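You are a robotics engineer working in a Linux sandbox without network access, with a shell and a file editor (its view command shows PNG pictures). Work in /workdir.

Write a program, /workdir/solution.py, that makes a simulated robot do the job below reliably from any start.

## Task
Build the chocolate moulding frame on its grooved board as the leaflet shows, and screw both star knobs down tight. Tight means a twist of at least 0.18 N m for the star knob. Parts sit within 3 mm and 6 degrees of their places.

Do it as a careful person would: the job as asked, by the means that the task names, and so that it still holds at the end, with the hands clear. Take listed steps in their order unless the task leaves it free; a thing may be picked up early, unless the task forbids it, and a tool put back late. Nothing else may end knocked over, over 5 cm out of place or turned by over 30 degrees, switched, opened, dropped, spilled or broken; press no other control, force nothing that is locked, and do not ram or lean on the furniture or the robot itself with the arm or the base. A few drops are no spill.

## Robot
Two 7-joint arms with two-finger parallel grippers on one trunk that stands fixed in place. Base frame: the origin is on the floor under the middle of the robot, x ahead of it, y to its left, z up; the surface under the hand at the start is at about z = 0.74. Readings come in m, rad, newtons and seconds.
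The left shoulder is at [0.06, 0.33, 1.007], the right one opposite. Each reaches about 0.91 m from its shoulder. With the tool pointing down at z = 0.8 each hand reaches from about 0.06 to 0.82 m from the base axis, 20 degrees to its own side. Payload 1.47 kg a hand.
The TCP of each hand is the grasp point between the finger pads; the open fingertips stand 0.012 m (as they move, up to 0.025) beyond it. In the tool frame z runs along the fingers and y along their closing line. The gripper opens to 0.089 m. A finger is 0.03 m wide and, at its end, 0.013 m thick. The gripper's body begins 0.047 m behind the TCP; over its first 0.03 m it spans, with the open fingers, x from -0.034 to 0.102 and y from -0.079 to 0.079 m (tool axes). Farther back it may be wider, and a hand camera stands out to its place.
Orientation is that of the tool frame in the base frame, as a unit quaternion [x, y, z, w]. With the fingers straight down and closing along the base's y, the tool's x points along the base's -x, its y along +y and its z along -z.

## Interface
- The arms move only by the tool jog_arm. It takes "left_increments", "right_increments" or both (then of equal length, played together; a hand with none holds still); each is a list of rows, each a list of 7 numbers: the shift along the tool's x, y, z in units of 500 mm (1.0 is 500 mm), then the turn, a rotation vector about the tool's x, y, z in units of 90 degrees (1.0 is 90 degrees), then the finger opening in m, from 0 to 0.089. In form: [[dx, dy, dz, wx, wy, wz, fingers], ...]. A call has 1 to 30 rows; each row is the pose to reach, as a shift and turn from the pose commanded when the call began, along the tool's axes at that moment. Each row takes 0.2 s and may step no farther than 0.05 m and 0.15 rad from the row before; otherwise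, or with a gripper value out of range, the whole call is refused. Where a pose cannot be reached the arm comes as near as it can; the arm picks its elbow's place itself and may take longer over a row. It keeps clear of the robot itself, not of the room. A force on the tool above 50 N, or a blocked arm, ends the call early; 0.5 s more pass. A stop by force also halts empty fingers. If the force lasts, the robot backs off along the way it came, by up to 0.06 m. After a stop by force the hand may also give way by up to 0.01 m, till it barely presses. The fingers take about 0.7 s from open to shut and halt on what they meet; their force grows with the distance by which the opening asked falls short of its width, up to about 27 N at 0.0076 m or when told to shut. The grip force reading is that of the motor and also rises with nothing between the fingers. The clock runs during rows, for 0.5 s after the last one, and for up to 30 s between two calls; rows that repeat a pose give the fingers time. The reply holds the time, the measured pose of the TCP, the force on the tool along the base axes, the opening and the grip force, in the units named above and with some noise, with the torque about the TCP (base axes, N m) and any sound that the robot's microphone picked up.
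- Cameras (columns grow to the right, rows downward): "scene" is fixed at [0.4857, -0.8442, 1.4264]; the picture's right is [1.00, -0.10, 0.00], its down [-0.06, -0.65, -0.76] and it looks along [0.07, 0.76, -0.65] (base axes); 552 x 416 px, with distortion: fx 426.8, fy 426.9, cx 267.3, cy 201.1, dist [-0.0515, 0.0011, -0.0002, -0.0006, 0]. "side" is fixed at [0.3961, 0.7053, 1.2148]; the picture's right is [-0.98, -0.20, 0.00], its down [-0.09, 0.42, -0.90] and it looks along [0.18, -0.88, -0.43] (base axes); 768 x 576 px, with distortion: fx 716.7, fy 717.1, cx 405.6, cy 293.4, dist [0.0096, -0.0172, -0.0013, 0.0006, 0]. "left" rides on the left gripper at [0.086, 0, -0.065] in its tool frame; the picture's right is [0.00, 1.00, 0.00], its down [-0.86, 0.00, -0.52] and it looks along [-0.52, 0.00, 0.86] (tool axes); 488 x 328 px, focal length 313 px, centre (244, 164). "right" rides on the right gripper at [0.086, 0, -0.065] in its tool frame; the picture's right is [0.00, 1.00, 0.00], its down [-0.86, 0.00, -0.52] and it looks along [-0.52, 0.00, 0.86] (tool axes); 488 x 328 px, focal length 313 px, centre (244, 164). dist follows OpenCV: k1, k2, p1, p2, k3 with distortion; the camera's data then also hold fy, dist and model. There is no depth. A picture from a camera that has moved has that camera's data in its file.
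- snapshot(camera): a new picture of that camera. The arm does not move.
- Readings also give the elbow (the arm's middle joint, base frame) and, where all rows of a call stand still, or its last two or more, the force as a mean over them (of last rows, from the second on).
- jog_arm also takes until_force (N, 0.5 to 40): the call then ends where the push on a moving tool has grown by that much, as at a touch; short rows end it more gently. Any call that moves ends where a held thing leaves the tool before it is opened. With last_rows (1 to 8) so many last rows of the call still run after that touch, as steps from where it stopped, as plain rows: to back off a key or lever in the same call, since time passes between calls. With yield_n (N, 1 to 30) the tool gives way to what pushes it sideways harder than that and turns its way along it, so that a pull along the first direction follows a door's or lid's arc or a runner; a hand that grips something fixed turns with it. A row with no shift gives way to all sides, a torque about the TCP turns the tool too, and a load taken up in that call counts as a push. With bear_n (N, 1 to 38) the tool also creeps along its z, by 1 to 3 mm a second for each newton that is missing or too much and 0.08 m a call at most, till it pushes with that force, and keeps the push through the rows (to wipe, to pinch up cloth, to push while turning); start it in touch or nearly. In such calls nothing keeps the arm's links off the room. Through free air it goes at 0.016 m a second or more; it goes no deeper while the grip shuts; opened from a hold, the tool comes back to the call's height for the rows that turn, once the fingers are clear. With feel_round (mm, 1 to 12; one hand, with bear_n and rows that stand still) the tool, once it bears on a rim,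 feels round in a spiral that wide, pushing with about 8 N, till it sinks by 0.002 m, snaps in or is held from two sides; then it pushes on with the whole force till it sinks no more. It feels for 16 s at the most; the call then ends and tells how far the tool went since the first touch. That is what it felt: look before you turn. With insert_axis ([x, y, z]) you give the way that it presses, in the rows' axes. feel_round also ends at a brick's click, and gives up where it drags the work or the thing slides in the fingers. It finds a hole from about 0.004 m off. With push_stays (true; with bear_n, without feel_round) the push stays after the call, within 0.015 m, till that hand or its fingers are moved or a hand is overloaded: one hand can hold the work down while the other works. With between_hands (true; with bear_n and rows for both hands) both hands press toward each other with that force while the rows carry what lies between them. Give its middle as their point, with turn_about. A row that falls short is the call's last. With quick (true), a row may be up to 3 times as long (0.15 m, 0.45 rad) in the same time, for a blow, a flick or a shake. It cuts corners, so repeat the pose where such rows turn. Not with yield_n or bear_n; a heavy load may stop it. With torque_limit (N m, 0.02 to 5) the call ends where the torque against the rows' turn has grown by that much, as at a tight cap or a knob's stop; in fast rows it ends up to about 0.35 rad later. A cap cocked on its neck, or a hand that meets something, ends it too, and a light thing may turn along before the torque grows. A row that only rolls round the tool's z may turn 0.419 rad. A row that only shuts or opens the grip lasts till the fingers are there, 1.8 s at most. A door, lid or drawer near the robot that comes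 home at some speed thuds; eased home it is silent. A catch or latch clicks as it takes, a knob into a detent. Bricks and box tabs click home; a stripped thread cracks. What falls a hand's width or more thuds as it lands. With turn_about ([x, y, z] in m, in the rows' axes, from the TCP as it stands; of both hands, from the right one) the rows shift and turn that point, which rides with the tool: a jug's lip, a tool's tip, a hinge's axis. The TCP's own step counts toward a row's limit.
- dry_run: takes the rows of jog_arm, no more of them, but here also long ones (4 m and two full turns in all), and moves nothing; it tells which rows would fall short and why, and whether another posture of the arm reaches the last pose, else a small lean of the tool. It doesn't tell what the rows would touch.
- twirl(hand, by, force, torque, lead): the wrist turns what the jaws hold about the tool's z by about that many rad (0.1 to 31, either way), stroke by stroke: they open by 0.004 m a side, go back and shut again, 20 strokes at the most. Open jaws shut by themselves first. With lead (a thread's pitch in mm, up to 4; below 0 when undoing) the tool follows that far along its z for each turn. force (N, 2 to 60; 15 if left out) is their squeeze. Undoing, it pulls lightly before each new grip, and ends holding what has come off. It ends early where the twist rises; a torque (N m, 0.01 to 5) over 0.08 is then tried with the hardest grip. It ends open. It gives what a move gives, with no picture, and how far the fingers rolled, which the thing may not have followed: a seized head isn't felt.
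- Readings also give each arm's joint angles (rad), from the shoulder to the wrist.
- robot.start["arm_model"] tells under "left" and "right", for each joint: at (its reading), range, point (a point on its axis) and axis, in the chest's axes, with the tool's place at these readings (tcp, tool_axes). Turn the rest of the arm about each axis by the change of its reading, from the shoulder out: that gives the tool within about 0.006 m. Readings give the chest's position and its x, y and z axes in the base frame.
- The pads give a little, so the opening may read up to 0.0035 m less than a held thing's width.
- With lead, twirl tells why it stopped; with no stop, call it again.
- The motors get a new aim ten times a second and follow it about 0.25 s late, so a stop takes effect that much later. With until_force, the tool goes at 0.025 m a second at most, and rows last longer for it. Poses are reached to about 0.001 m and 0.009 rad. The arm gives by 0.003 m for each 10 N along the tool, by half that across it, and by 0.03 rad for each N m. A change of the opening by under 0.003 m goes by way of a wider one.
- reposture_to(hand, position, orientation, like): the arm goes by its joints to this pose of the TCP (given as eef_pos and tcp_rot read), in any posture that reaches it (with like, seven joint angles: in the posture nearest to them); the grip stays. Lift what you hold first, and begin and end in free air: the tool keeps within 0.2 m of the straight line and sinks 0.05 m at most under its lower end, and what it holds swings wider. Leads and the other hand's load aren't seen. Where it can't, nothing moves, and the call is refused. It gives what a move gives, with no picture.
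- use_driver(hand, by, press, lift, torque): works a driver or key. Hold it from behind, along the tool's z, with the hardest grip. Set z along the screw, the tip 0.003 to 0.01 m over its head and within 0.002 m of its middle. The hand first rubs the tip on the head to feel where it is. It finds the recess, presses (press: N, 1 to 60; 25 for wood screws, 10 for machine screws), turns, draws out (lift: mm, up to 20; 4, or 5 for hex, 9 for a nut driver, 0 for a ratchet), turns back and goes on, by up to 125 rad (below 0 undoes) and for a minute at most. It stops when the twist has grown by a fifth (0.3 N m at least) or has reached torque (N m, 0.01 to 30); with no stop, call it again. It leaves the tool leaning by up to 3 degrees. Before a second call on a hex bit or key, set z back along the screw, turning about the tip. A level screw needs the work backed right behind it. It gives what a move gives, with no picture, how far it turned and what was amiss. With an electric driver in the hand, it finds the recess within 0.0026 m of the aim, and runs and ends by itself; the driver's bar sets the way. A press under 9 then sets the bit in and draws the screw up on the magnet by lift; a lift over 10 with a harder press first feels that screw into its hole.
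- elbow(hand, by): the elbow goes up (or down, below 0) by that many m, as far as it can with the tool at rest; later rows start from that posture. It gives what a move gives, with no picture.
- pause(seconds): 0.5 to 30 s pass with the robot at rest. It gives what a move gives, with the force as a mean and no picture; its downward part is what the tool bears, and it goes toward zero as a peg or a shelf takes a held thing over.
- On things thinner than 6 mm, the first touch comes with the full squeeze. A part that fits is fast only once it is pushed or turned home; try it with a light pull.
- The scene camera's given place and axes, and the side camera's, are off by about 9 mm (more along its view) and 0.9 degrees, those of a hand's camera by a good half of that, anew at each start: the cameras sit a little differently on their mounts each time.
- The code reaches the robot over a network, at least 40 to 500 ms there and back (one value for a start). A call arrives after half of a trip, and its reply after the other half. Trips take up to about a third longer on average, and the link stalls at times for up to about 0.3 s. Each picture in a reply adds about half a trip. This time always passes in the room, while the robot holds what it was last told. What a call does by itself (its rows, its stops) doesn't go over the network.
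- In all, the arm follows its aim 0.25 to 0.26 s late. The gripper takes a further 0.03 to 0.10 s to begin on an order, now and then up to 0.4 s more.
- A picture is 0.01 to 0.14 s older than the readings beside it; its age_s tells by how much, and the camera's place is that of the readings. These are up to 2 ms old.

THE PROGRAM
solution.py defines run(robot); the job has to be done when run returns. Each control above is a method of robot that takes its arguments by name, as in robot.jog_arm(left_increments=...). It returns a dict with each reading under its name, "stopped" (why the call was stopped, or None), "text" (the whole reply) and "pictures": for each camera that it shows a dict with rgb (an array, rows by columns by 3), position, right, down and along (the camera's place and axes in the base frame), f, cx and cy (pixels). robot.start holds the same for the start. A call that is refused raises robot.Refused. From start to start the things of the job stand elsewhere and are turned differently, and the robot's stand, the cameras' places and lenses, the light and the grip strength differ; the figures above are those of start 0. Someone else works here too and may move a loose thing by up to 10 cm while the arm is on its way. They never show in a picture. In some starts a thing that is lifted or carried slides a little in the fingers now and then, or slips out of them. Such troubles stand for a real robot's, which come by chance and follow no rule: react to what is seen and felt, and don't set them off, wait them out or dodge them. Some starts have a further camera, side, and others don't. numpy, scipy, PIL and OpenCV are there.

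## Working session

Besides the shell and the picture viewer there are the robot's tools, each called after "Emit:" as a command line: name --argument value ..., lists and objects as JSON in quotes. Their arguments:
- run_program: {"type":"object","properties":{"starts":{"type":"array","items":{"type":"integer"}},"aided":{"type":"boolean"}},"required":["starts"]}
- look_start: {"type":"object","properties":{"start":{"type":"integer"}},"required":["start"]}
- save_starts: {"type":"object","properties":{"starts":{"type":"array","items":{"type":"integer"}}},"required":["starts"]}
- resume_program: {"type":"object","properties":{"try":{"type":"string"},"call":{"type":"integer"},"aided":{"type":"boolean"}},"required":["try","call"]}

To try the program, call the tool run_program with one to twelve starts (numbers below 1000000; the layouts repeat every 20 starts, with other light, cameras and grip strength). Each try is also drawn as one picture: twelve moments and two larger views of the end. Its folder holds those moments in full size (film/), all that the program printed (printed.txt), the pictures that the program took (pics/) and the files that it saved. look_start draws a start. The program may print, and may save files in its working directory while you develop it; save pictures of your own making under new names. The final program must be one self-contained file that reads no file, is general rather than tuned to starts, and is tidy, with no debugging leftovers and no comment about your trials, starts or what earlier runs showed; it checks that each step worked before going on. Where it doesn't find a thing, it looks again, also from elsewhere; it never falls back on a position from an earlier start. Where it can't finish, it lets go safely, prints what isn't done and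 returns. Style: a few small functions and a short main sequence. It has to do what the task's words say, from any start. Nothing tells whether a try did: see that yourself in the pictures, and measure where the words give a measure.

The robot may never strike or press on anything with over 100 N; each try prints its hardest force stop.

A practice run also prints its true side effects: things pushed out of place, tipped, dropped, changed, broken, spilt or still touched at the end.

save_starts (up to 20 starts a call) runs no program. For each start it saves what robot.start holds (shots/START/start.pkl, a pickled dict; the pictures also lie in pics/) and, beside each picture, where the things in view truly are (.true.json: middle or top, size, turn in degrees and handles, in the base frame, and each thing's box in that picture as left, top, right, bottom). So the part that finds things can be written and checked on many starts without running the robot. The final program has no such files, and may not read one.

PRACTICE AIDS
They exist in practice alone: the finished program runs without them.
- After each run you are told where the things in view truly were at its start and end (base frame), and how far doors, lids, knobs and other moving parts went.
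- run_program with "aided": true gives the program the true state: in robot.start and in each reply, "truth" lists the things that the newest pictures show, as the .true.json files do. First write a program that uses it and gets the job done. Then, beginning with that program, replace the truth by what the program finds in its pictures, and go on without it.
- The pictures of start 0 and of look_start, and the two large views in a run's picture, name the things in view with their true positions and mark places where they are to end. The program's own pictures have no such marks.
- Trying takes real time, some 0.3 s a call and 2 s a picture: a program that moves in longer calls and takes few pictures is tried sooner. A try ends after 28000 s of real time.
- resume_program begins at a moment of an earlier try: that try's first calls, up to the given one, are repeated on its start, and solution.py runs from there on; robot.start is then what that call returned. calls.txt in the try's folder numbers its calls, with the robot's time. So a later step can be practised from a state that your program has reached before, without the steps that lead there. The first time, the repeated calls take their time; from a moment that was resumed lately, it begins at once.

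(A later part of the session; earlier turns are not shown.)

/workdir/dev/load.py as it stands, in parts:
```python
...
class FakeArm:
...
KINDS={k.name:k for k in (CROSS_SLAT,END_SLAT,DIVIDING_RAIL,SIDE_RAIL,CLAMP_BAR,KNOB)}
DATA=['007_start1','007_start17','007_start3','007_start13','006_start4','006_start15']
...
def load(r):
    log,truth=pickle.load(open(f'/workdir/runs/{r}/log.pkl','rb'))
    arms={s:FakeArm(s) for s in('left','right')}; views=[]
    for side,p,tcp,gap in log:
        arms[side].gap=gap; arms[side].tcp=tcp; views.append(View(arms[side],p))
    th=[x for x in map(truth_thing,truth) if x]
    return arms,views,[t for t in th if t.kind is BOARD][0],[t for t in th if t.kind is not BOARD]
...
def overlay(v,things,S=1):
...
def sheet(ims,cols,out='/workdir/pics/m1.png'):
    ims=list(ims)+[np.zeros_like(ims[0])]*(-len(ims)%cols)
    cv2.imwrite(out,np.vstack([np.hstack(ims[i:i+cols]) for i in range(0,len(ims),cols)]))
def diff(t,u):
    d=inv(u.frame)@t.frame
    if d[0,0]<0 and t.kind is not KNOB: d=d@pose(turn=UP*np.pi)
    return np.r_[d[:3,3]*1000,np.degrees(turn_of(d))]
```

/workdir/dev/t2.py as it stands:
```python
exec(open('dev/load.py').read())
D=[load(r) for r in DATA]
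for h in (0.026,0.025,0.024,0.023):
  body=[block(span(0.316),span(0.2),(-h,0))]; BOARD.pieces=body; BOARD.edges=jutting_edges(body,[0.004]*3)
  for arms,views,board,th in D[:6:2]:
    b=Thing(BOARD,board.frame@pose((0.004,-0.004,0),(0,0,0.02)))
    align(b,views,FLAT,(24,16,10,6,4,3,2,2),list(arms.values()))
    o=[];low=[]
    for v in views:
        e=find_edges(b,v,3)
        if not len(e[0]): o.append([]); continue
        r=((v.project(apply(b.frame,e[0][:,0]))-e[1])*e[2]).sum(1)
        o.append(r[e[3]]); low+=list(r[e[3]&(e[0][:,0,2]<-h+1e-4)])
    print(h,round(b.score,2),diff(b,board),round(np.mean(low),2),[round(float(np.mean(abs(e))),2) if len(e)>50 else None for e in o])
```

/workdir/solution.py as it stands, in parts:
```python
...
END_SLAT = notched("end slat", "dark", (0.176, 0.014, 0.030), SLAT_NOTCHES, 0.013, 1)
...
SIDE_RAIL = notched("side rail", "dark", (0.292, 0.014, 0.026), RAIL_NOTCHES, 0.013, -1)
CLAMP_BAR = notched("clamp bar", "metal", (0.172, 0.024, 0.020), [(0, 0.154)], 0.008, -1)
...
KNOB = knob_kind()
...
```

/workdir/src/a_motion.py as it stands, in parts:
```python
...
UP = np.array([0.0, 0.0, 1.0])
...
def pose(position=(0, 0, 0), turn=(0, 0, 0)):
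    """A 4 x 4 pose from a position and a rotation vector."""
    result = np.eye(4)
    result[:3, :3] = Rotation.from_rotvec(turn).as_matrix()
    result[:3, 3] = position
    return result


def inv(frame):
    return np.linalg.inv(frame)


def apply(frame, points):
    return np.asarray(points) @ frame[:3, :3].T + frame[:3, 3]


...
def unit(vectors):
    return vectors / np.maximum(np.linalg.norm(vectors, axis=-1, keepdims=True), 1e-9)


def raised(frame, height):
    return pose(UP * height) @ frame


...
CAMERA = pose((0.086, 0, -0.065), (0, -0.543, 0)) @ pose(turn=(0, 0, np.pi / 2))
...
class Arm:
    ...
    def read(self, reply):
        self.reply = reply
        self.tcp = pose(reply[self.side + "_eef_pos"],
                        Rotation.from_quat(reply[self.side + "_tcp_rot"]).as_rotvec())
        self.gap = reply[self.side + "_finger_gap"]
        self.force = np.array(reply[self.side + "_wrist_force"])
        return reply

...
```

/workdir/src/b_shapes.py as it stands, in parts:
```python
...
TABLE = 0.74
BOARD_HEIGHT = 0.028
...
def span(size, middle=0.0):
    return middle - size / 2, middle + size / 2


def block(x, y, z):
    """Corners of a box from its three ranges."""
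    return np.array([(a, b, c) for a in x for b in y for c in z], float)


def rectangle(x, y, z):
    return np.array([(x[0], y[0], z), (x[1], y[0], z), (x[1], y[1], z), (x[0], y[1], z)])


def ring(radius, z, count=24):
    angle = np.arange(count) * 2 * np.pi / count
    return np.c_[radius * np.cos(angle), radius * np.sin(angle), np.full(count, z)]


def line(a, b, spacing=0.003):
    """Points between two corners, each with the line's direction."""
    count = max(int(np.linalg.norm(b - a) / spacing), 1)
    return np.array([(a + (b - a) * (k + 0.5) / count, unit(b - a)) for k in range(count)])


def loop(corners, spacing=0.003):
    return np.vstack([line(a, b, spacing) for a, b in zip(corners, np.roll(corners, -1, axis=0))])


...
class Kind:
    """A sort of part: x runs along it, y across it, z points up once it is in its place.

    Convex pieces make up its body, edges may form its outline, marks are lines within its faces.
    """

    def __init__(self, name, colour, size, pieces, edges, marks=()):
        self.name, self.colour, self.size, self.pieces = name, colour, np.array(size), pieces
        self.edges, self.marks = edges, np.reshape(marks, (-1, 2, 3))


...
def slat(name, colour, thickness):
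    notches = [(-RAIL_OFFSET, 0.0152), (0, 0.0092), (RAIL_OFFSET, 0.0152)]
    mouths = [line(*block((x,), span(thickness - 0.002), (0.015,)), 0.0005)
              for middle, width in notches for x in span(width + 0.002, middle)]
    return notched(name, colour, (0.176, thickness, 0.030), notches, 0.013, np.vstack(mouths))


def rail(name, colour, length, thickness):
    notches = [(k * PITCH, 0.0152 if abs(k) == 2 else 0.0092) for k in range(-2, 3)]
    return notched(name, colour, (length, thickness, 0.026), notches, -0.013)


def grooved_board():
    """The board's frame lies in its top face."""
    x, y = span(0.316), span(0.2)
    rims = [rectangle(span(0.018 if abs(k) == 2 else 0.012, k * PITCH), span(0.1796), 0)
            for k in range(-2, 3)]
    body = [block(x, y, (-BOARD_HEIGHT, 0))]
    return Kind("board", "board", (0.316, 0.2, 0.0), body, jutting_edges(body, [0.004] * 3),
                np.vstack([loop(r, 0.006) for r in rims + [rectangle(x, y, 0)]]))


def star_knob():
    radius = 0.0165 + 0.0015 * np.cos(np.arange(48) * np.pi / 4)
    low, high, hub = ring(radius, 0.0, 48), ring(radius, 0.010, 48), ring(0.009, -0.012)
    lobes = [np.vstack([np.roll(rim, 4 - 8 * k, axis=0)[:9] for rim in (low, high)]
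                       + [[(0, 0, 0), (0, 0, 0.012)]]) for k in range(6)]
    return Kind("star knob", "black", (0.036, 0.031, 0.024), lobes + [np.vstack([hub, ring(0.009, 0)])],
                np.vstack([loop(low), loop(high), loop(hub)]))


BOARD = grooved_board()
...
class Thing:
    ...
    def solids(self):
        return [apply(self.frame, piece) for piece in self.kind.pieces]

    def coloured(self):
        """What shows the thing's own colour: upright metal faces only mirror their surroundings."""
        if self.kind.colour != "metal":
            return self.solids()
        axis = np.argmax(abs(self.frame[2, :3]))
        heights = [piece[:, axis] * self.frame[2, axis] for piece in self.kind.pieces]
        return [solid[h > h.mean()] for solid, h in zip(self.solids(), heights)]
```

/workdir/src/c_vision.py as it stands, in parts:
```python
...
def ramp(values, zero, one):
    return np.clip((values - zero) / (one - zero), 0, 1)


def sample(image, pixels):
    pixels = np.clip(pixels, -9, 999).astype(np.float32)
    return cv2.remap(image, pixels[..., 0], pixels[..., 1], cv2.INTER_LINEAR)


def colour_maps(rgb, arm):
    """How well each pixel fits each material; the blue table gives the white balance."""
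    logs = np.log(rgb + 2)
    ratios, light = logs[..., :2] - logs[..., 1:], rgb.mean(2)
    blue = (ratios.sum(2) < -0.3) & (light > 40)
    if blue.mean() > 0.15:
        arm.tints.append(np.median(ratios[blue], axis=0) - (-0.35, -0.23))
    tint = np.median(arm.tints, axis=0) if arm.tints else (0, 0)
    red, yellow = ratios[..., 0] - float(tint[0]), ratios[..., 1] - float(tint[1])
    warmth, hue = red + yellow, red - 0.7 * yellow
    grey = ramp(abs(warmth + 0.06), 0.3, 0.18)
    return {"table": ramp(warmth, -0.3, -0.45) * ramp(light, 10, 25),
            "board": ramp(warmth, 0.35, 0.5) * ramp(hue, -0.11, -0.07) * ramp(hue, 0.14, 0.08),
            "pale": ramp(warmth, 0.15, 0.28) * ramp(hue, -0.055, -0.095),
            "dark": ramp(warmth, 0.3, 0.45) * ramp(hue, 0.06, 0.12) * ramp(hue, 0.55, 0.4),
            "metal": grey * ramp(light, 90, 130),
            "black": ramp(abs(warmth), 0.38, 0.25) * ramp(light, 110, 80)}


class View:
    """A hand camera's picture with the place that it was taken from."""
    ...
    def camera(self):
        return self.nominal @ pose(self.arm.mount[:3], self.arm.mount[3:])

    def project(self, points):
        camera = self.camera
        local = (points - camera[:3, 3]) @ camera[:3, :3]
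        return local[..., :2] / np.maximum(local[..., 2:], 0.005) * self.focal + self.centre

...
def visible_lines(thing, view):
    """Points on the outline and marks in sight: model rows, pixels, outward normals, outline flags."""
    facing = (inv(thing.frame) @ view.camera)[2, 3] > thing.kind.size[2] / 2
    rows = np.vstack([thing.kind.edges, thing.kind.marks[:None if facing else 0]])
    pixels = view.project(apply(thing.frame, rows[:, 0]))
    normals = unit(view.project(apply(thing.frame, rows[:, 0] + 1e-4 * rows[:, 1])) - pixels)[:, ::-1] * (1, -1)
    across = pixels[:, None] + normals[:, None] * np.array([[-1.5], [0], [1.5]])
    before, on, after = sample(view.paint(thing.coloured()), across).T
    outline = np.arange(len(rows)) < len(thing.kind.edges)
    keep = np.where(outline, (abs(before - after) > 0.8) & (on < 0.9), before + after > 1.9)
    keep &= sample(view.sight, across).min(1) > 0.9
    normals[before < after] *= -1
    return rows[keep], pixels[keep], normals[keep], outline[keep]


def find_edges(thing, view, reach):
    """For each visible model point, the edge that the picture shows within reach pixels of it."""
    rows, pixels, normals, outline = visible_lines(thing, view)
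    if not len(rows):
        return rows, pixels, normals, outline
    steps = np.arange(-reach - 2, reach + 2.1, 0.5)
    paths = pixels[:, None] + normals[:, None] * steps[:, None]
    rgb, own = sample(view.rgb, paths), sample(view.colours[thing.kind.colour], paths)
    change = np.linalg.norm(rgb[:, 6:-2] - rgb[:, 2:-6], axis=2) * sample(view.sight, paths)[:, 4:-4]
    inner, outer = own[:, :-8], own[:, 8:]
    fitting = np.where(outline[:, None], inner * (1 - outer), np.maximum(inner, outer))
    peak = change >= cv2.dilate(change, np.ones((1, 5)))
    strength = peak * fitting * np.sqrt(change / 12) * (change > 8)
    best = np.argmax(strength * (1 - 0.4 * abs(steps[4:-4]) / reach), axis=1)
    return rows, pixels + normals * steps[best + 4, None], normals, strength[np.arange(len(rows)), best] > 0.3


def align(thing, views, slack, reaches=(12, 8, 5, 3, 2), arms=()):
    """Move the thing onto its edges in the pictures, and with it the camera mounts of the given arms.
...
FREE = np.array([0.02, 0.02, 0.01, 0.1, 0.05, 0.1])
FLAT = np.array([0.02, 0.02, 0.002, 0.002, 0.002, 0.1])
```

```bash
cd /workdir && python3 - <<'E'
s=open('src/b_shapes.py').read()
s=s.replace("body = [block(x, y, (-BOARD_HEIGHT, 0))]","body = [block(x, y, (-0.0235, 0))]")
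s=s.replace("rims + [rectangle(x, y, 0)]","rims + [rectangle(x, y, 0)[::-1]]")
s=s.replace('''    mouths = [line(*block((x,), span(thickness - 0.002), (0.015,)), 0.0005)
              for middle, width in notches for x in span(width + 0.002, middle)]''','''    mouths = [line(*block((middle + side * (width / 2 + 0.001),), span(side * (thickness - 0.002)), (0.015,)), 0.0005)
              for middle, width in notches for side in (-1, 1)]''')
s=s.replace("Convex pieces make up its body, edges may form its outline, marks are lines within its faces.","Convex pieces make up its body and edges may form its outline. Marks are lines on its top\n    with a darker side to their left.")
open('src/b_shapes.py','w').write(s)
s=open('src/c_vision.py').read()
s=s.replace("normals[before < after] *= -1","normals[outline & (before < after)] *= -1")
s=s.replace('''    change = np.linalg.norm(rgb[:, 6:-2] - rgb[:, 2:-6], axis=2) * sample(view.sight, paths)[:, 4:-4]
''','''    drop = (rgb[:, 2:-6] - rgb[:, 6:-2]) * sample(view.sight, paths)[:, 4:-4, None]
    change = np.linalg.norm(drop, axis=2)
''').replace("np.maximum(inner, outer))","inner * (drop.sum(2) > 0))")
open('src/c_vision.py','w').write(s)
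E
sed -i 's/for h in (0.026,0.025,0.024,0.023)/for h in (0.0235,)/; s/D\[:6:2\]/D/' dev/t2.py; python3 dev/t2.py
python3 - <<'E'
exec(open('/workdir/dev/load.py').read())
log=pickle.load(open('/workdir/runs/003_start4/log.pkl','rb'))
sheet([cv2.resize(list(r['pictures'].values())[0]['rgb'][...,::-1],None,fx=0.66,fy=0.66,interpolation=cv2.INTER_AREA) for r in log],5)
E
```

```text
0.0235 0.95 [ 0.    0.59  0.24  0.09  0.05 -0.07] 0.3 [0.3, 0.5, 0.26, 0.28, 0.29, 0.31, 0.45, 0.36, None, None, 0.21, 0.27, 0.31, 0.21, 0.26, 0.49]
0.0235 0.92 [-0.47 -0.19 -0.32 -0.01 -0.    0.47] 0.51 [0.19, 0.27, 0.18, 0.26, 0.29, 0.21, 0.5, 0.64, None, None, 0.32, 0.37, 0.24, 0.25, 0.23, 0.36]
0.0235 0.91 [-0.05  0.36 -0.43  0.07  0.03  0.33] 0.91 [0.64, None, 0.16, 0.41, 0.33, 0.2, 0.54, 0.6, None, None, 0.29, 0.33, 0.36, 0.16, 0.4, 0.65]
0.0235 0.91 [-0.28 -0.31  0.08  0.03 -0.03  0.25] 1.05 [0.29, None, 0.23, 0.44, 0.24, 0.2, 0.43, 0.41, None, None, 0.46, 0.93, 0.28, 0.24, 0.37, 0.6]
0.0235 0.93 [ 0.39  0.19 -0.11 -0.03 -0.06 -0.11] 0.5 [0.47, None, None, 0.29, 0.29, 0.26, 0.45, 0.37, 0.32, None, None, 0.23, 0.34, 0.23, 0.61, 0.44]
0.0235 0.9 [-0.2  -0.59 -1.1   0.09 -0.02  0.15] 0.44 [0.47, None, 0.36, 0.37, 0.28, 0.25, 0.65, 0.38, 0.32, None, 0.93, 0.33, 0.34, 0.27, 0.64, 0.52]
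```

View /workdir/pics/m1.png

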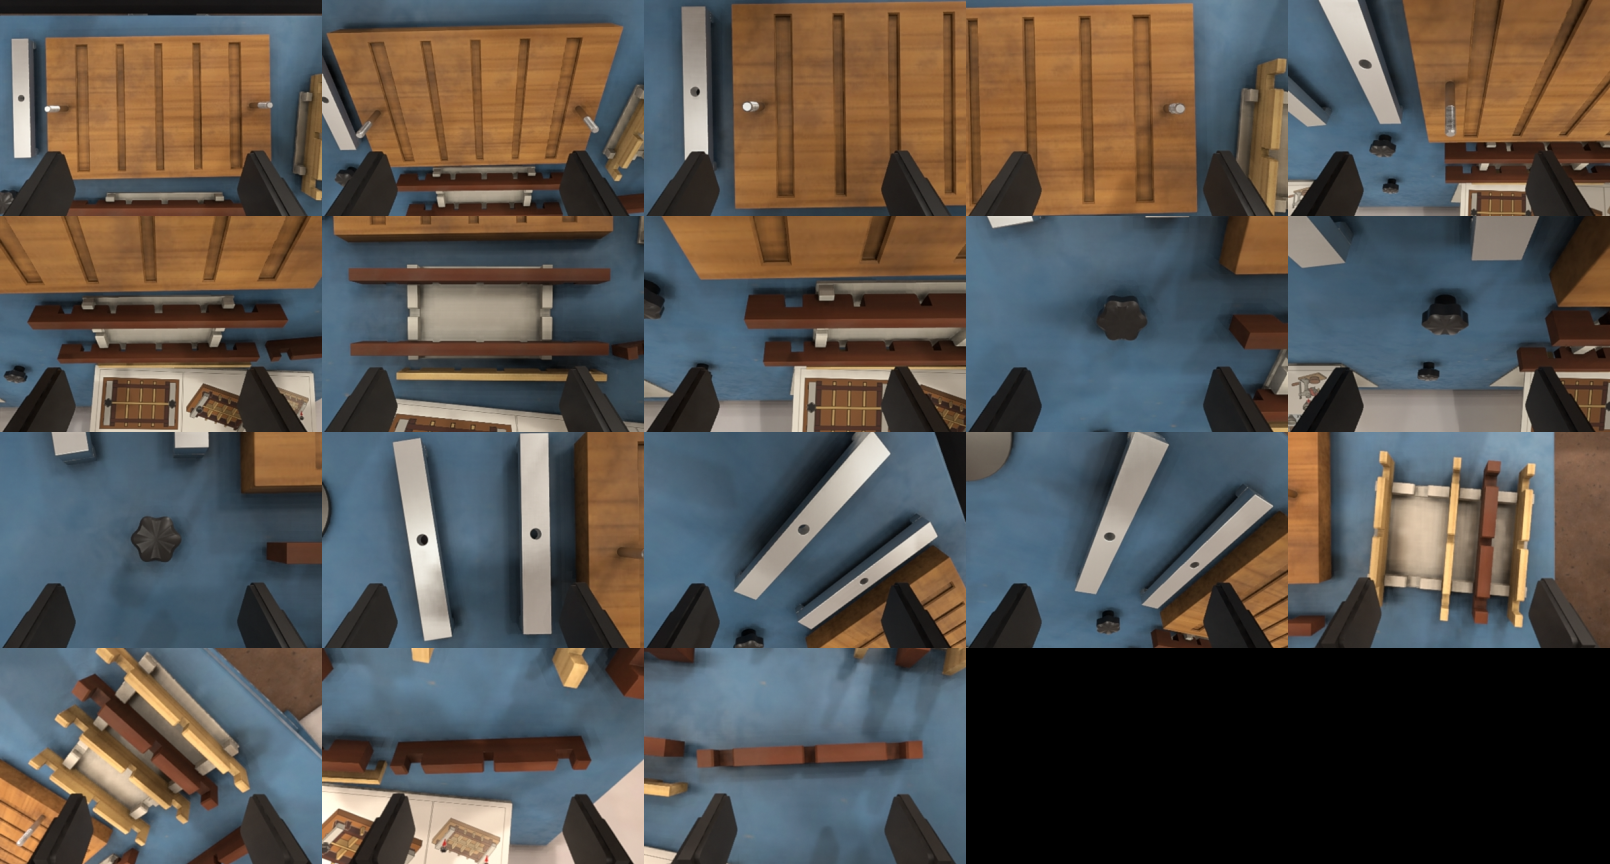

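```bash
cd /workdir && cat > dev/t3.py <<'E'
exec(open('/workdir/dev/load.py').read())
log=pickle.load(open('/workdir/runs/003_start4/log.pkl','rb'))
_,_,board,th=load('006_start4')
arms={s:FakeArm(s) for s in('left','right')}; V=[]
for r in log:
    s,p=list(r['pictures'].items())[0]; c=pose(p['position']); c[:3,:3]=np.transpose([p['right'],p['down'],p['along']])
    arms[s].tcp=c@inv(CAMERA); V.append(View(arms[s],p))
arms['right'].mount=np.array([ 1.85,0.92,2.36,-3.45,5.68,5.41])/1000; arms['left'].mount=np.array([ -3.59,2.71,-10.03,6.96,-1.87,-4.31])/1000
def crop(v,t,size,S):
    im=overlay(v,[t],S); q=(v.project(t.frame[:3,3])*S).astype(int)
    return cv2.getRectSubPix(im,size,tuple(map(float,q)))
ims=[]
for t in th:
    if t.kind is KNOB and t.frame[0,3]<0.5:
        u=Thing(KNOB,t.frame); align(u,V[8:11],FREE); print('knob',u.score,diff(u,t))
        ims+=[cv2.convertScaleAbs(crop(V[i],u,(640,640),6),alpha=2) for i in (8,9,10)]
    if t.kind is CLAMP_BAR and t.frame[1,3]<-0.3:
        u=Thing(t.kind,t.frame); align(u,V[11:14],FREE); print('bar',u.score,diff(u,t))
        ims+=[crop(V[i],u,(640,640),2) for i in (11,)]
    if t.kind is END_SLAT and t.frame[0,3]>0.5:
        u=Thing(t.kind,t.frame); align(u,V[16:18],FREE); print('slat',u.score,diff(u,t))
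        ims+=[cv2.convertScaleAbs(cv2.getRectSubPix(overlay(V[16],[u],4),(640,640),(1300,650)),alpha=2)]
    if t.kind is SIDE_RAIL and t.frame[0,3]<0.5:
        u=Thing(t.kind,t.frame); align(u,V[5:8],FREE); print('rail',u.score,diff(u,t))
        ims+=[cv2.convertScaleAbs(cv2.getRectSubPix(overlay(V[7],[u],4),(640,640),(900,560)),alpha=1.5)]
sheet(ims,3)
E
python3 dev/t3.py
```

```text
slat 0.8139666334466291 [ 0.2  -1.16  0.04 -1.44  0.09  0.21]
rail 0.7653783088300138 [ 0.78 -0.26  0.74 -0.72 -0.02 -0.15]
bar 0.9269517870994072 [ 0.25 -1.12  0.26  0.77  0.02 -0.42]
knob 0.2055120864421705 [ 0.96  1.81 -0.52  0.3  -0.11 -1.07]
```

View /workdir/pics/m1.png

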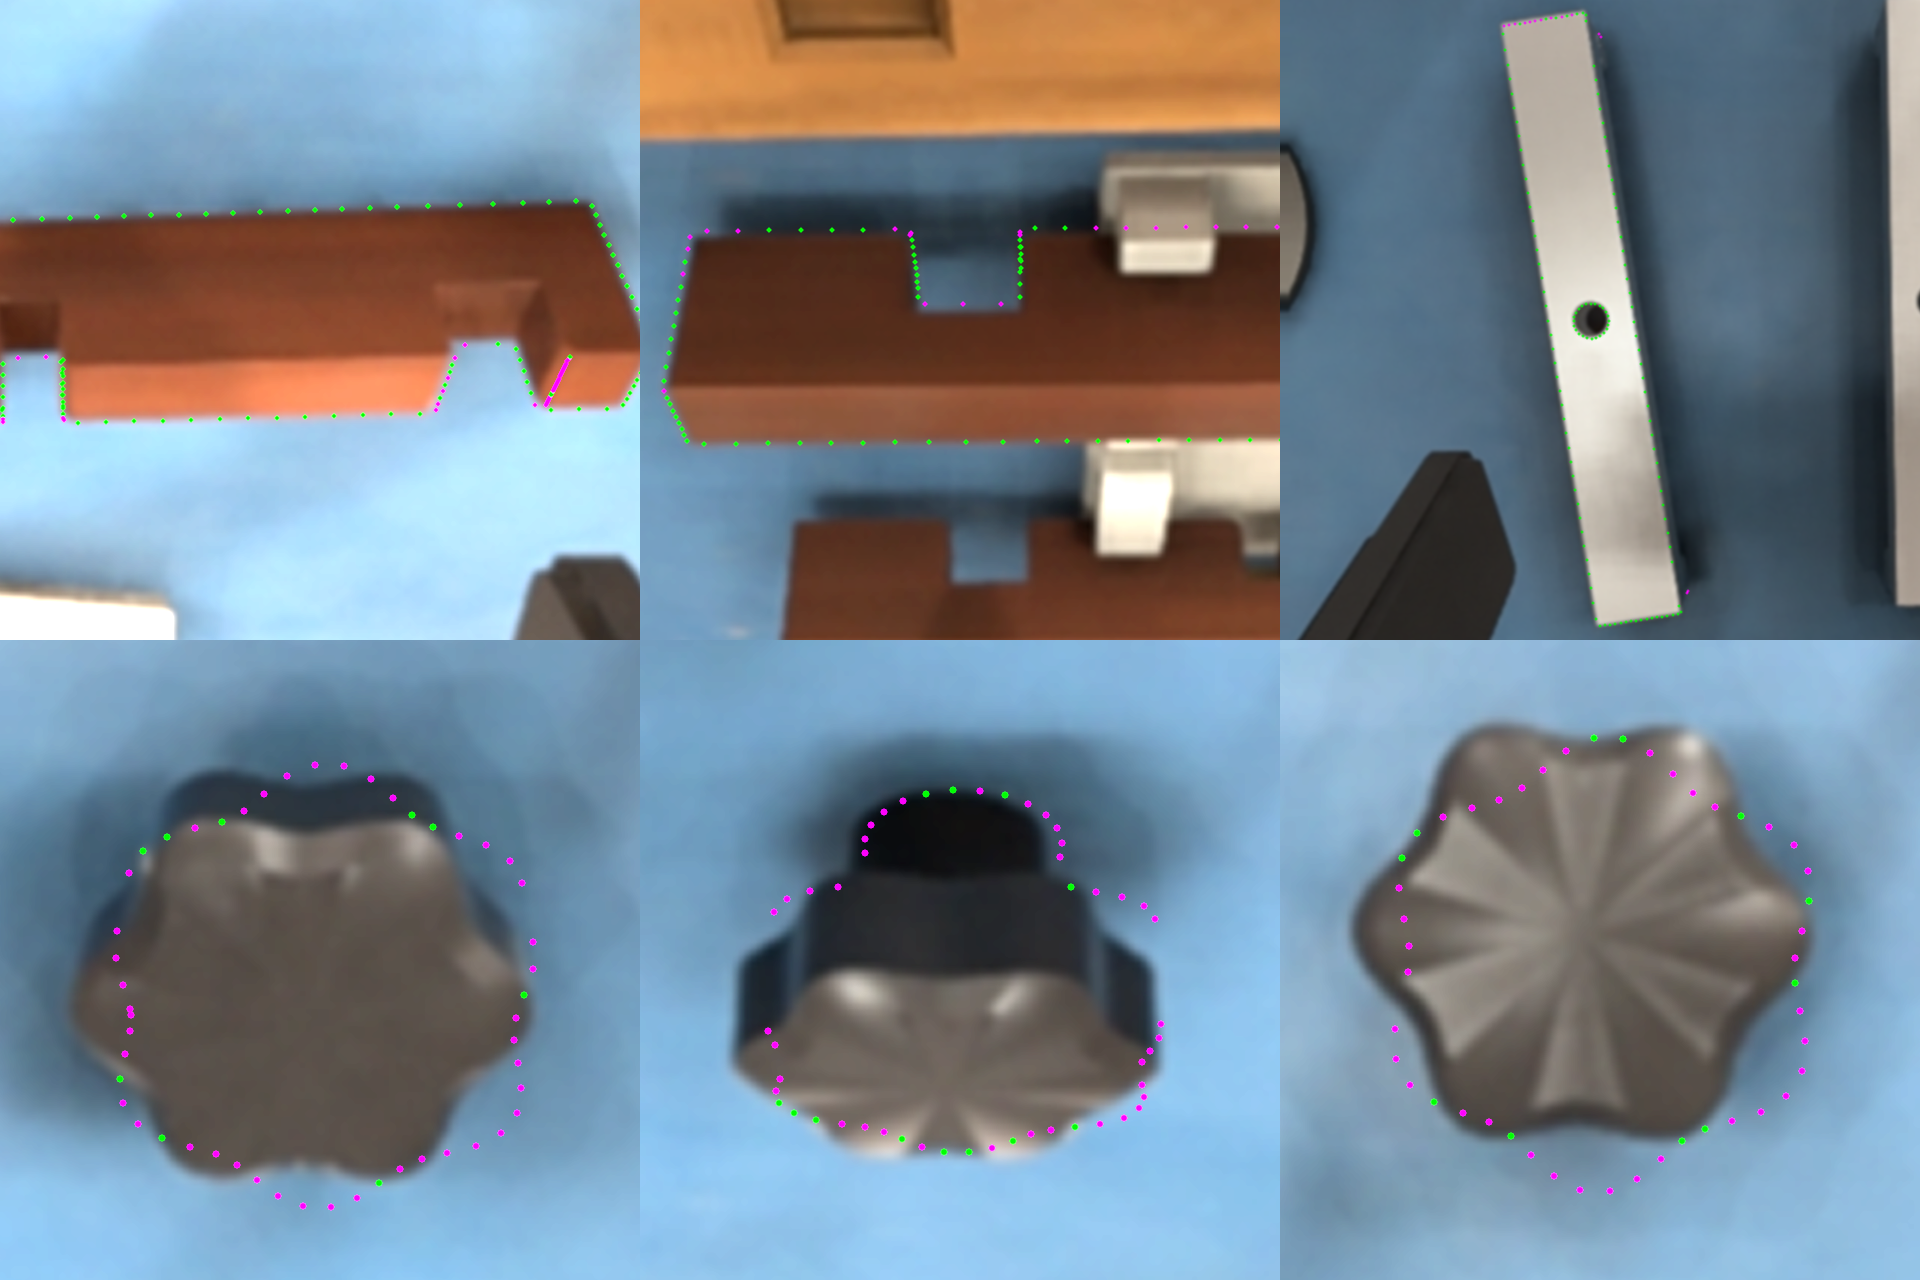

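```bash
cd /workdir && cat > dev/t4.py <<'E'
exec(open('dev/t3.py').read().split('ims=[]')[0])
t=[t for t in th if t.kind is KNOB and t.frame[0,3]<0.5][0]
def knob(r0,amp,zl,zh,rh):
    radius = r0 + amp * np.cos(np.arange(48) * np.pi / 4)
    low, high, hub = ring(radius, zl, 48), ring(radius, zh, 48), ring(rh, -0.012)
    lobes = [np.vstack([np.roll(rim, 4 - 8 * k, axis=0)[:9] for rim in (low, high)]
                       + [[(0, 0, zl), (0, 0, 0.012)]]) for k in range(6)]
    return Kind("star knob", "black", (0.036, 0.031, 0.024), lobes + [np.vstack([hub, ring(rh, zl)])],
                np.vstack([loop(low), loop(high), loop(hub)]))
p=np.array([0.0163,0.0017,0,0.010,0.009])
def cost(p):
    u=Thing(knob(*p),t.frame@pose(turn=UP*0.52)); align(u,V[8:11],FLAT*[1,1,.1,1,1,3]);
    c=[]
    for v in V[8:11]:
        e=find_edges(u,v,4); r=((v.project(apply(u.frame,e[0][:,0]))-e[1])*e[2]).sum(1); c+=list(np.minimum(abs(r),2)[e[3]])
    return np.mean(c),u
best=cost(p)[0]
for step in (0.001,0.0005,0.0003):
    for i in range(5):
        for sgn in (1,-1):
            while True:
                q=p.copy(); q[i]+=sgn*step; c=cost(q)[0]
                if c>=best: break
                best,p=c,q
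c,u=cost(p); print(p*1000,c,u.score,diff(u,t))
sheet([cv2.convertScaleAbs(crop(V[i],u,(540,540),6),alpha=2) for i in (8,9,10)],3)
E
python3 dev/t4.py
```

```text
[16.3  1.7 -0.1 11.5 12.2] 0.5000000000000008 0.6008083533473646 [ 1.01 -1.21 -0.   -0.    0.   29.46]
```

View /workdir/pics/m1.png

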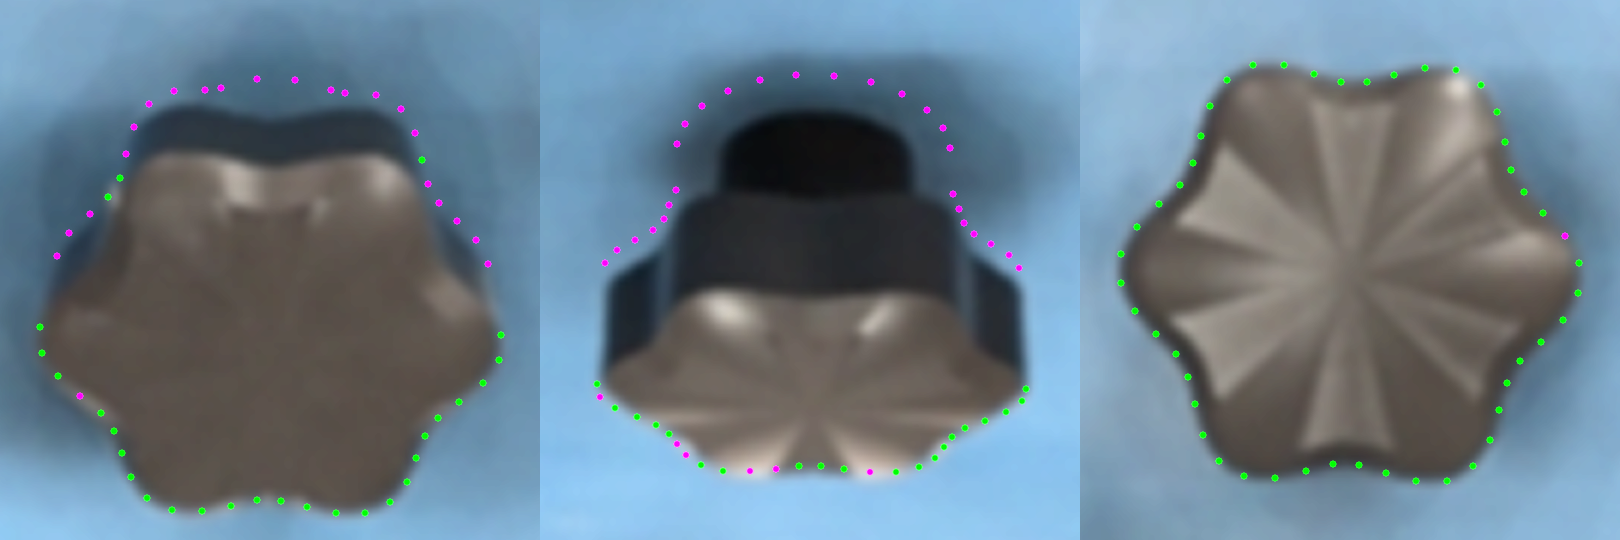

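```bash
cd /workdir && python3 - <<'E'
s=open('src/b_shapes.py').read()
s=s.replace("radius = 0.0165 + 0.0015 *","radius = 0.0162 + 0.0017 *").replace("ring(radius, 0.010, 48)","ring(radius, 0.011, 48)")
s=s.replace("(width / 2 + 0.001)","width / 2").replace("notches, 0.013, np","notches, 0.0137, np").replace("notches, -0.013)","notches, -0.0137)")
open('src/b_shapes.py','w').write(s)
s=open('src/c_vision.py').read()
s=s.replace('''"black": ramp(abs(warmth), 0.38, 0.25) * ramp(light, 110, 80)}''','''"black": np.maximum(ramp(abs(warmth), 0.38, 0.25) * ramp(light, 120, 90), ramp(light, 38, 26))}''')
s+='''

# ---------------------------------------------------------------- finding things

CELL = 0.003
GRID = np.stack(np.meshgrid(np.arange(0.15, 1.0, CELL), np.arange(-0.8, 0.7, CELL), [0.0]), -1)[:, :, 0]


def plan_map(views, colour, height):
    """The share of the views that show a colour at each cell of a level plane."""
    points, total, weights = GRID + UP * height, 0, 1e-4
    for view in views:
        pixels = view.project(points)
        weight = sample(view.sight, pixels) * unit(view.camera[:3, 3] - points)[..., 2] ** 6
        total, weights = total + weight * sample(view.colours[colour], pixels), weights + weight
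    return np.float32(total / weights)


def template(kind, yaw):
    """Weights that reward a kind's footprint and punish the same colour round it."""
    half, reach = kind.size / 2, max(kind.size[1:]) / 2 + 0.012
    steps = CELL * np.arange(-(count := int((np.hypot(half[0], reach) + 0.025) / CELL)), count + 1)
    along = abs(np.cos(yaw) * steps + np.sin(yaw) * steps[:, None])
    across = abs(np.cos(yaw) * steps[:, None] - np.sin(yaw) * steps)
    inner, narrow = along < half[0] - 0.004, across < max(half[1] - 0.004, CELL)
    core = inner & narrow
    ends = narrow & (abs(along - half[0] - 0.016) < 0.008)
    flanks = inner & (abs(across - reach - 0.004) < 0.004)
    return np.float32(core / core.sum() - 0.8 * ends / ends.sum() - 0.5 * flanks / flanks.sum())


def candidates(kind, views, heights):
    """Rough poses where the pictures show the kind's colour in its shape, best first."""
    yaws = np.arange(0, np.pi, max(0.013 / kind.size[0], 0.05))
    kernels = [template(kind, yaw) for yaw in yaws]
    best, which = np.zeros(GRID.shape[:2]), np.zeros((*GRID.shape[:2], 2))
    for height in heights:
        seen = plan_map(views, kind.colour, height)
        for yaw, kernel in zip(yaws, kernels):
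            fit = cv2.filter2D(seen, -1, kernel, borderType=cv2.BORDER_CONSTANT)
            which[fit > best] = height, yaw
            best = np.maximum(best, fit)
    for _ in range(8):
        cell = np.unravel_index(np.argmax(best), best.shape)
        if best[cell] < 0.4:
            break
        frame = pose(GRID[cell] + UP * which[cell][0], UP * which[cell][1])
        offset = abs(apply(inv(frame), GRID))
        best[(offset[..., 0] < kind.size[0] / 2 + 0.01) & (offset[..., 1] < kind.size[1] / 2 + 0.014)] = 0
        yield frame


def postures(kind):
    """The ways in which a kind can lie, as turns of its frame."""
    if kind is not KNOB:
        return [pose(turn=(k * np.pi / 2, 0, 0)) for k in (0, 1, -1, 2)]
    flat = [pose(turn=(roll, 0, 0)) @ pose(turn=UP * k * np.pi / 9) for roll in (0, np.pi) for k in range(3)]
    return flat + [pose(turn=UP * k * np.pi / 3) @ pose(turn=(1.3, 0, 0)) for k in range(6)]


def identify(kind, frame, views):
    """The best fit of a kind near a rough level pose, whichever way up it lies."""
    def worth(view):
        pixels = view.project(apply(frame, kind.edges[None, ::5, 0]))
        return sample(view.sight, pixels).mean() / np.linalg.norm(view.camera[:3, 3] - frame[:3, 3])

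    views = [view for view in sorted(views, key=worth)[-3:] if worth(view) > 0]
    things = [Thing(kind, frame @ turn) for turn in postures(kind)]
    for thing in things if views else []:
        thing.frame = raised(thing.frame, max(TABLE - thing.lowest(), 0))
        align(thing, views, KNOB_FREE if kind is KNOB else FREE)
        thing.score *= ramp(thing.lowest(), TABLE - 0.012, TABLE - 0.004)
    return max(things, key=lambda thing: thing.score)


def same_place(a, b):
    offset = abs(apply(inv(a.frame), b.frame[:3, 3]))
    parallel = abs(a.frame[:3, 0] @ b.frame[:3, 0]) > 0.95 or a.kind is KNOB
    return (a.kind.colour == b.kind.colour and parallel
            and offset[0] < a.kind.size[0] / 2 and np.hypot(*offset[1:]) < max(a.kind.size[1], 0.011))


def detect(kinds, views):
    """All things of these kinds that the pictures show, best fit first."""
    fits = [identify(kind, frame, views) for kind in kinds
            for frame in candidates(kind, views, TABLE + np.array([0.012, 0.026, 0.045, 0.065]))]
    things = []
    for thing in sorted(fits, key=lambda thing: -thing.score):
        if thing.score > 0.3 and not any(same_place(other, thing) or same_place(thing, other) for other in things):
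            things.append(thing)
    return things
'''
s=s.replace('''FLAT = np''','''KNOB_FREE = np.array([0.01, 0.01, 0.01, 0.1, 0.1, 0.3])
FLAT = np''')
open('src/c_vision.py','w').write(s)
s=open('src/b_shapes.py').read()
s=s.replace('''    def coloured(self):''','''    def lowest(self):
        return np.vstack(self.solids())[:, 2].min()

    def coloured(self):''')
open('src/b_shapes.py','w').write(s)
E
cat > dev/t5.py <<'E'
exec(open('dev/load.py').read())
for r in (DATA if len(sys.argv)<2 else [DATA[int(k)] for k in sys.argv[1]]):
    arms,views,board,th=load(r); t0=time.time()
    survey=views[:4]+views[8:12]
    b=Thing(BOARD,next(candidates(BOARD,survey,[0.768]))); print(r,diff(b,board))
    align(b,views[4:8]+views[12:],FLAT,(24,16,10,6,4,3,2,2),list(arms.values())); print('  board',round(b.score,2),diff(b,board),round(time.time()-t0,1))
    found=detect(KINDS.values(),views); left=list(th)
    for u in found:
        m=[t for t in th if t.kind is u.kind and np.linalg.norm(t.frame[:3,3]-u.frame[:3,3])<0.015]
        print('   ',u.kind.name,round(u.score,2),diff(u,m[0]) if m else f'FALSE {u.frame[:3,3]*1000}')
        if m and m[0] in left: left.remove(m[0])
    print('   missed',[(t.kind.name,t.frame[:3,3]) for t in left],round(time.time()-t0,1))
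E
python3 dev/t5.py 012 > /tmp/a.txt & python3 dev/t5.py 345 > /tmp/b.txt; wait; cat /tmp/a.txt /tmp/b.txt
```

```text
007_start1 [ 6.   -0.1   0.    0.    0.   -2.19]
  board 0.95 [ 0.03  0.51  0.29  0.08  0.06 -0.01] 3.9
    end slat 0.96 [ 0.48 -0.74  0.36 -1.67 -0.34  0.32]
    end slat 0.89 [ 0.5  -0.36  0.68 -0.86 -0.09 -0.15]
    star knob 0.88 [ 0.99  1.44 -0.28  0.14  0.11 89.  ]
    side rail 0.87 [-0.3   0.54  0.71  0.97  0.07  0.07]
    clamp bar 0.84 [ 0.47  0.09 -0.21 -0.76 -0.05 -0.33]
    cross slat 0.84 [ 0.47  0.5   0.17  0.17 -0.51  0.3 ]
    clamp bar 0.83 [  1.23   0.86   9.84 177.83  -0.12   2.13]
    cross slat 0.83 [-0.47  0.11  1.27 -1.77 -0.11  0.18]
    side rail 0.82 [0.31 0.24 0.96 1.51 0.46 0.14]
    cross slat 0.71 [-0.25 -0.01  1.06  0.25 -0.04  0.49]
    dividing rail 0.59 [ -0.5    8.95  -0.34 -85.61   0.15   0.3 ]
    star knob 0.55 FALSE [176.72 441.26 753.39]
    star knob 0.51 FALSE [826.44 277.91 800.8 ]
    star knob 0.45 FALSE [796.37 604.07 783.26]
    clamp bar 0.44 FALSE [ 870.11 -367.92  746.1 ]
    star knob 0.41 FALSE [772.39 584.46 808.96]
    star knob 0.38 FALSE [199.08 429.99 809.01]
    clamp bar 0.34 FALSE [ 718.52 -193.56  807.32]
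    star knob 0.33 FALSE [827.41 630.   764.03]
    clamp bar 0.31 FALSE [ 760.78 -184.04  750.19]
   missed [('star knob', array([ 0.43, -0.41,  0.75]))] 86.3
007_start17 [-4.    0.    0.    0.    0.   -1.19]
  board 0.89 [-0.48 -0.14 -0.35 -0.02 -0.01  0.49] 3.7
    clamp bar 0.94 [-0.32  0.06  0.65  3.45 -0.49 -0.  ]
    star knob 0.91 [  0.26   0.36   0.26   0.51  -0.12 -29.11]
    end slat 0.91 [-0.74 -0.48 -0.72 -0.11  0.04  0.23]
    cross slat 0.9 [-0.83 -0.04  1.45  1.45  0.1   0.2 ]
    side rail 0.89 [-0.52 -0.01 -0.17  3.05  0.01 -0.08]
    end slat 0.86 [-0.81  0.2   0.33  1.02  0.11  0.09]
    clamp bar 0.85 [ 6.86 -4.53  9.59 -0.26 -1.81 -0.44]
    cross slat 0.81 [-0.45 -0.33  0.2  -0.82  0.14  0.16]
    cross slat 0.79 [ 0.34  0.47  0.43  0.66 -0.07  0.05]
    dividing rail 0.65 [-0.26 -0.44  0.32  0.35 -0.06 -0.14]
    clamp bar 0.58 FALSE [ 728.65 -157.41  747.96]
    star knob 0.57 FALSE [ 552.74 -539.6   773.75]
    star knob 0.57 FALSE [176.17 439.62 752.6 ]
    clamp bar 0.52 FALSE [ 834.25 -215.95  797.38]
    clamp bar 0.5 FALSE [906.26  -4.48 745.9 ]
    end slat 0.5 FALSE [ 817.33 -107.93  772.77]
    star knob 0.49 FALSE [198.38 429.72 807.58]
    side rail 0.47 [ 0.55  0.98 -1.25  2.6   0.27  0.2 ]
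    clamp bar 0.46 FALSE [869.04  -1.04 783.45]
    cross slat 0.45 FALSE [ 777.78 -128.29  776.36]
    side rail 0.45 FALSE [ 717.17 -184.22  819.01]
    star knob 0.41 FALSE [ 527.85 -611.27  785.89]
    clamp bar 0.4 FALSE [ 879.06 -235.49  759.07]
    cross slat 0.37 FALSE [ 778.84 -217.87  776.67]
    star knob 0.31 FALSE [ 576.5  -635.78  747.15]
   missed [('star knob', array([ 0.55, -0.54,  0.75]))] 81.3
007_start3 [ 8.03 -1.86  0.    0.    0.   -0.19]
  board 0.91 [-0.06  0.34 -0.39  0.07  0.04  0.32] 5.1
    cross slat 0.96 [-0.88  0.89 -0.24  0.65  0.4   0.37]
    side rail 0.93 [-0.93  0.21  0.43  1.48 -0.04  0.36]
    end slat 0.93 [ 0.22  0.76  0.14  0.78 -0.83  0.28]
    end slat 0.89 [ 0.19  0.24 -1.18  0.13  0.68  0.61]
    side rail 0.87 [-0.78  0.12  0.45  2.49  0.15  0.43]
    dividing rail 0.86 [ 0.78  0.12  1.51 -2.32 -1.01 -0.32]
    cross slat 0.85 [-0.56  1.16 -0.31  3.47 -0.16  0.54]
    clamp bar 0.85 [ 0.44  0.77 -0.35  0.53 -0.34 -0.1 ]
    clamp bar 0.81 [ 0.94  0.15 -0.86 -0.29 -0.04 -0.09]
    star knob 0.8 [   1.26    0.42    9.25 -174.12   44.32    0.54]
    star knob 0.75 [   1.07   -0.74   10.04 -173.4   -46.92   -0.26]
    star knob 0.59 FALSE [179.02 440.44 754.12]
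    clamp bar 0.52 FALSE [173.75 120.95 750.56]
    star knob 0.51 FALSE [ 804.68 -318.18  790.56]
    star knob 0.5 FALSE [ 839.15 -329.31  773.9 ]
    clamp bar 0.45 FALSE [ 860.74 -278.39  757.02]
    clamp bar 0.4 FALSE [674.88 -24.16 748.29]
    clamp bar 0.37 FALSE [ 487.74 -546.66  795.04]
    cross slat 0.34 FALSE [ 659.14 -654.94  754.61]
    cross slat 0.33 FALSE [ 698.23 -277.13  787.7 ]
    star knob 0.31 FALSE [524.01 175.9  758.21]
   missed [('cross slat', array([0.5 , 0.32, 0.76]))] 82.3
007_start13 [-4.07 -1.86  0.    0.    0.   -0.33]
  board 0.95 [-0.29 -0.38  0.14  0.03 -0.04  0.3 ] 5.0
    star knob 0.93 [  0.72  -0.74   9.84  47.   173.09   0.01]
    clamp bar 0.92 [-0.85 -0.45  0.98 -2.21  0.35  0.16]
    cross slat 0.92 [ 0.58 -0.13  1.98 -0.06  0.35 -0.19]
    cross slat 0.9 [-0.2  -0.67  0.35  0.34 -0.1  -0.26]
    star knob 0.9 [   0.12    0.84   -0.03    0.09    0.25 -148.78]
    side rail 0.88 [ 0.56  0.26  0.76  1.7  -0.09 -0.35]
    end slat 0.88 [-0.02 -0.32 -0.05  1.02  0.52 -0.32]
    clamp bar 0.84 [1.06 0.27 0.03 0.36 0.22 0.37]
    end slat 0.84 [ 0.16  1.12 -0.72  1.97 -0.12 -0.42]
    cross slat 0.82 [-0.03  0.02 -0.06  0.99 -0.06 -0.25]
    dividing rail 0.63 [-0.03 -0.61  1.41  1.05 -0.13 -0.41]
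    side rail 0.61 [ 0.25  0.77  0.56  3.4  -0.29 -0.54]
    star knob 0.5 FALSE [719.35 600.17 757.95]
    clamp bar 0.43 FALSE [ 461.8  -583.12  797.1 ]
    star knob 0.41 FALSE [771.18 604.17 757.67]
    cross slat 0.33 FALSE [ 656.5  -688.17  754.46]
    side rail 0.31 FALSE [642.22 -90.5  817.71]
    clamp bar 0.31 FALSE [768.37 578.28 794.48]
    clamp bar 0.31 FALSE [ 826.01 -164.8   745.41]
    clamp bar 0.31 FALSE [880.23  88.13 784.31]
   missed [] 84.5
006_start4 [ 3.98 -1.07  0.    0.    0.   -2.19]
  board 0.92 [ 0.38  0.23 -0.13 -0.02 -0.09 -0.25] 4.0
    star knob 0.95 [ -0.04   0.51   1.33   0.41   0.27 -29.9 ]
    star knob 0.91 [ 1.05 -0.92 -1.24 -0.44  0.4  90.09]
    end slat 0.87 [-0.56 -0.45 -1.34 -1.47 -0.03  0.02]
    clamp bar 0.85 [ 0.   -1.03 -0.12 -0.57  0.13 -0.21]
    clamp bar 0.84 [-0.29 -1.17 -0.09 -1.24  0.15 -0.31]
    side rail 0.84 [ 0.58 -0.17  0.26  2.56 -0.09 -0.12]
    cross slat 0.82 [ 0.06 -0.96  0.81 -0.81 -0.2   0.14]
    cross slat 0.81 [-0.06 -1.2   0.34 -0.23  0.01  0.07]
    end slat 0.79 [-0.07 -1.5  -0.38  0.17  0.11  0.03]
    side rail 0.78 [ 0.56 -0.08  0.23  1.18 -0.18 -0.12]
    cross slat 0.76 [-0.89 -0.56  0.13  0.43 -0.02  0.01]
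    dividing rail 0.75 [   0.75    2.32   -0.23 -171.13   -0.58   -0.75]
    star knob 0.55 FALSE [782.05 269.12 805.37]
    clamp bar 0.53 FALSE [673.68 174.17 760.6 ]
    clamp bar 0.53 FALSE [ 722.28 -437.7   767.03]
    end slat 0.41 FALSE [565.27 110.7  758.62]
    clamp bar 0.41 FALSE [ 343.38 -568.1   749.75]
    side rail 0.4 FALSE [470.1  -26.41 783.49]
    side rail 0.37 FALSE [ 483.27 -186.48  756.66]
    star knob 0.34 FALSE [ 891.45 -168.61  757.98]
    cross slat 0.32 FALSE [ 278.29 -697.69  754.81]
    cross slat 0.31 FALSE [ 277.81 -685.24  766.82]
    star knob 0.3 FALSE [ 847.6  -174.61  808.07]
   missed [] 83.0
006_start15 [12.06 -1.58  0.    0.    0.    0.81]
  board 0.9 [-0.17 -0.6  -0.95  0.06 -0.04  0.37] 5.4
    side rail 0.94 [ 0.81  0.06 -0.61 -2.14  1.25 -0.19]
    star knob 0.86 [ -0.56  -0.43  -1.68  -1.34   0.69 149.01]
    end slat 0.85 [-0.48  0.04 -2.07 -0.87  0.02  0.05]
    cross slat 0.85 [-0.2   1.01 -2.73  0.38 -0.2   0.09]
    clamp bar 0.85 [-0.09  0.18 -1.27  0.56  0.13  0.46]
    dividing rail 0.81 [-0.93 -0.54 -0.    0.54  0.03  0.21]
    cross slat 0.78 [ 0.68 -1.1  -3.4  -0.77 -0.11  0.43]
    clamp bar 0.78 [ 1.35 -0.04 -0.17 -0.69  0.01  0.09]
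    end slat 0.72 [-1.12  0.9  -0.58  0.89 -0.29 -0.03]
    star knob 0.72 [ -1.66  -0.12   0.78   2.23   3.03 152.06]
    cross slat 0.61 [-0.88 -1.11  0.23  1.1  -0.25 -0.67]
    clamp bar 0.61 FALSE [ 867.69 -437.88  753.25]
    side rail 0.61 [-0.91 -0.31 -0.84  2.22  0.06  0.29]
    star knob 0.52 FALSE [ 774.66 -312.37  804.84]
    star knob 0.44 FALSE [734.2  595.07 752.54]
    cross slat 0.42 [ -0.24 -10.28   8.41 -90.66  -0.38  -1.12]
    clamp bar 0.39 FALSE [ 487.3  -546.83  794.95]
    side rail 0.36 FALSE [690.77 -34.1  809.46]
    end slat 0.35 FALSE [697.63  -5.53 795.15]
    star knob 0.34 FALSE [787.45 595.89 757.28]
    cross slat 0.32 FALSE [ 662.23 -662.99  762.33]
    star knob 0.31 FALSE [ 841.88 -323.39  789.68]
    clamp bar 0.3 FALSE [ 461.11 -571.69  744.77]
   missed [] 81.9
```

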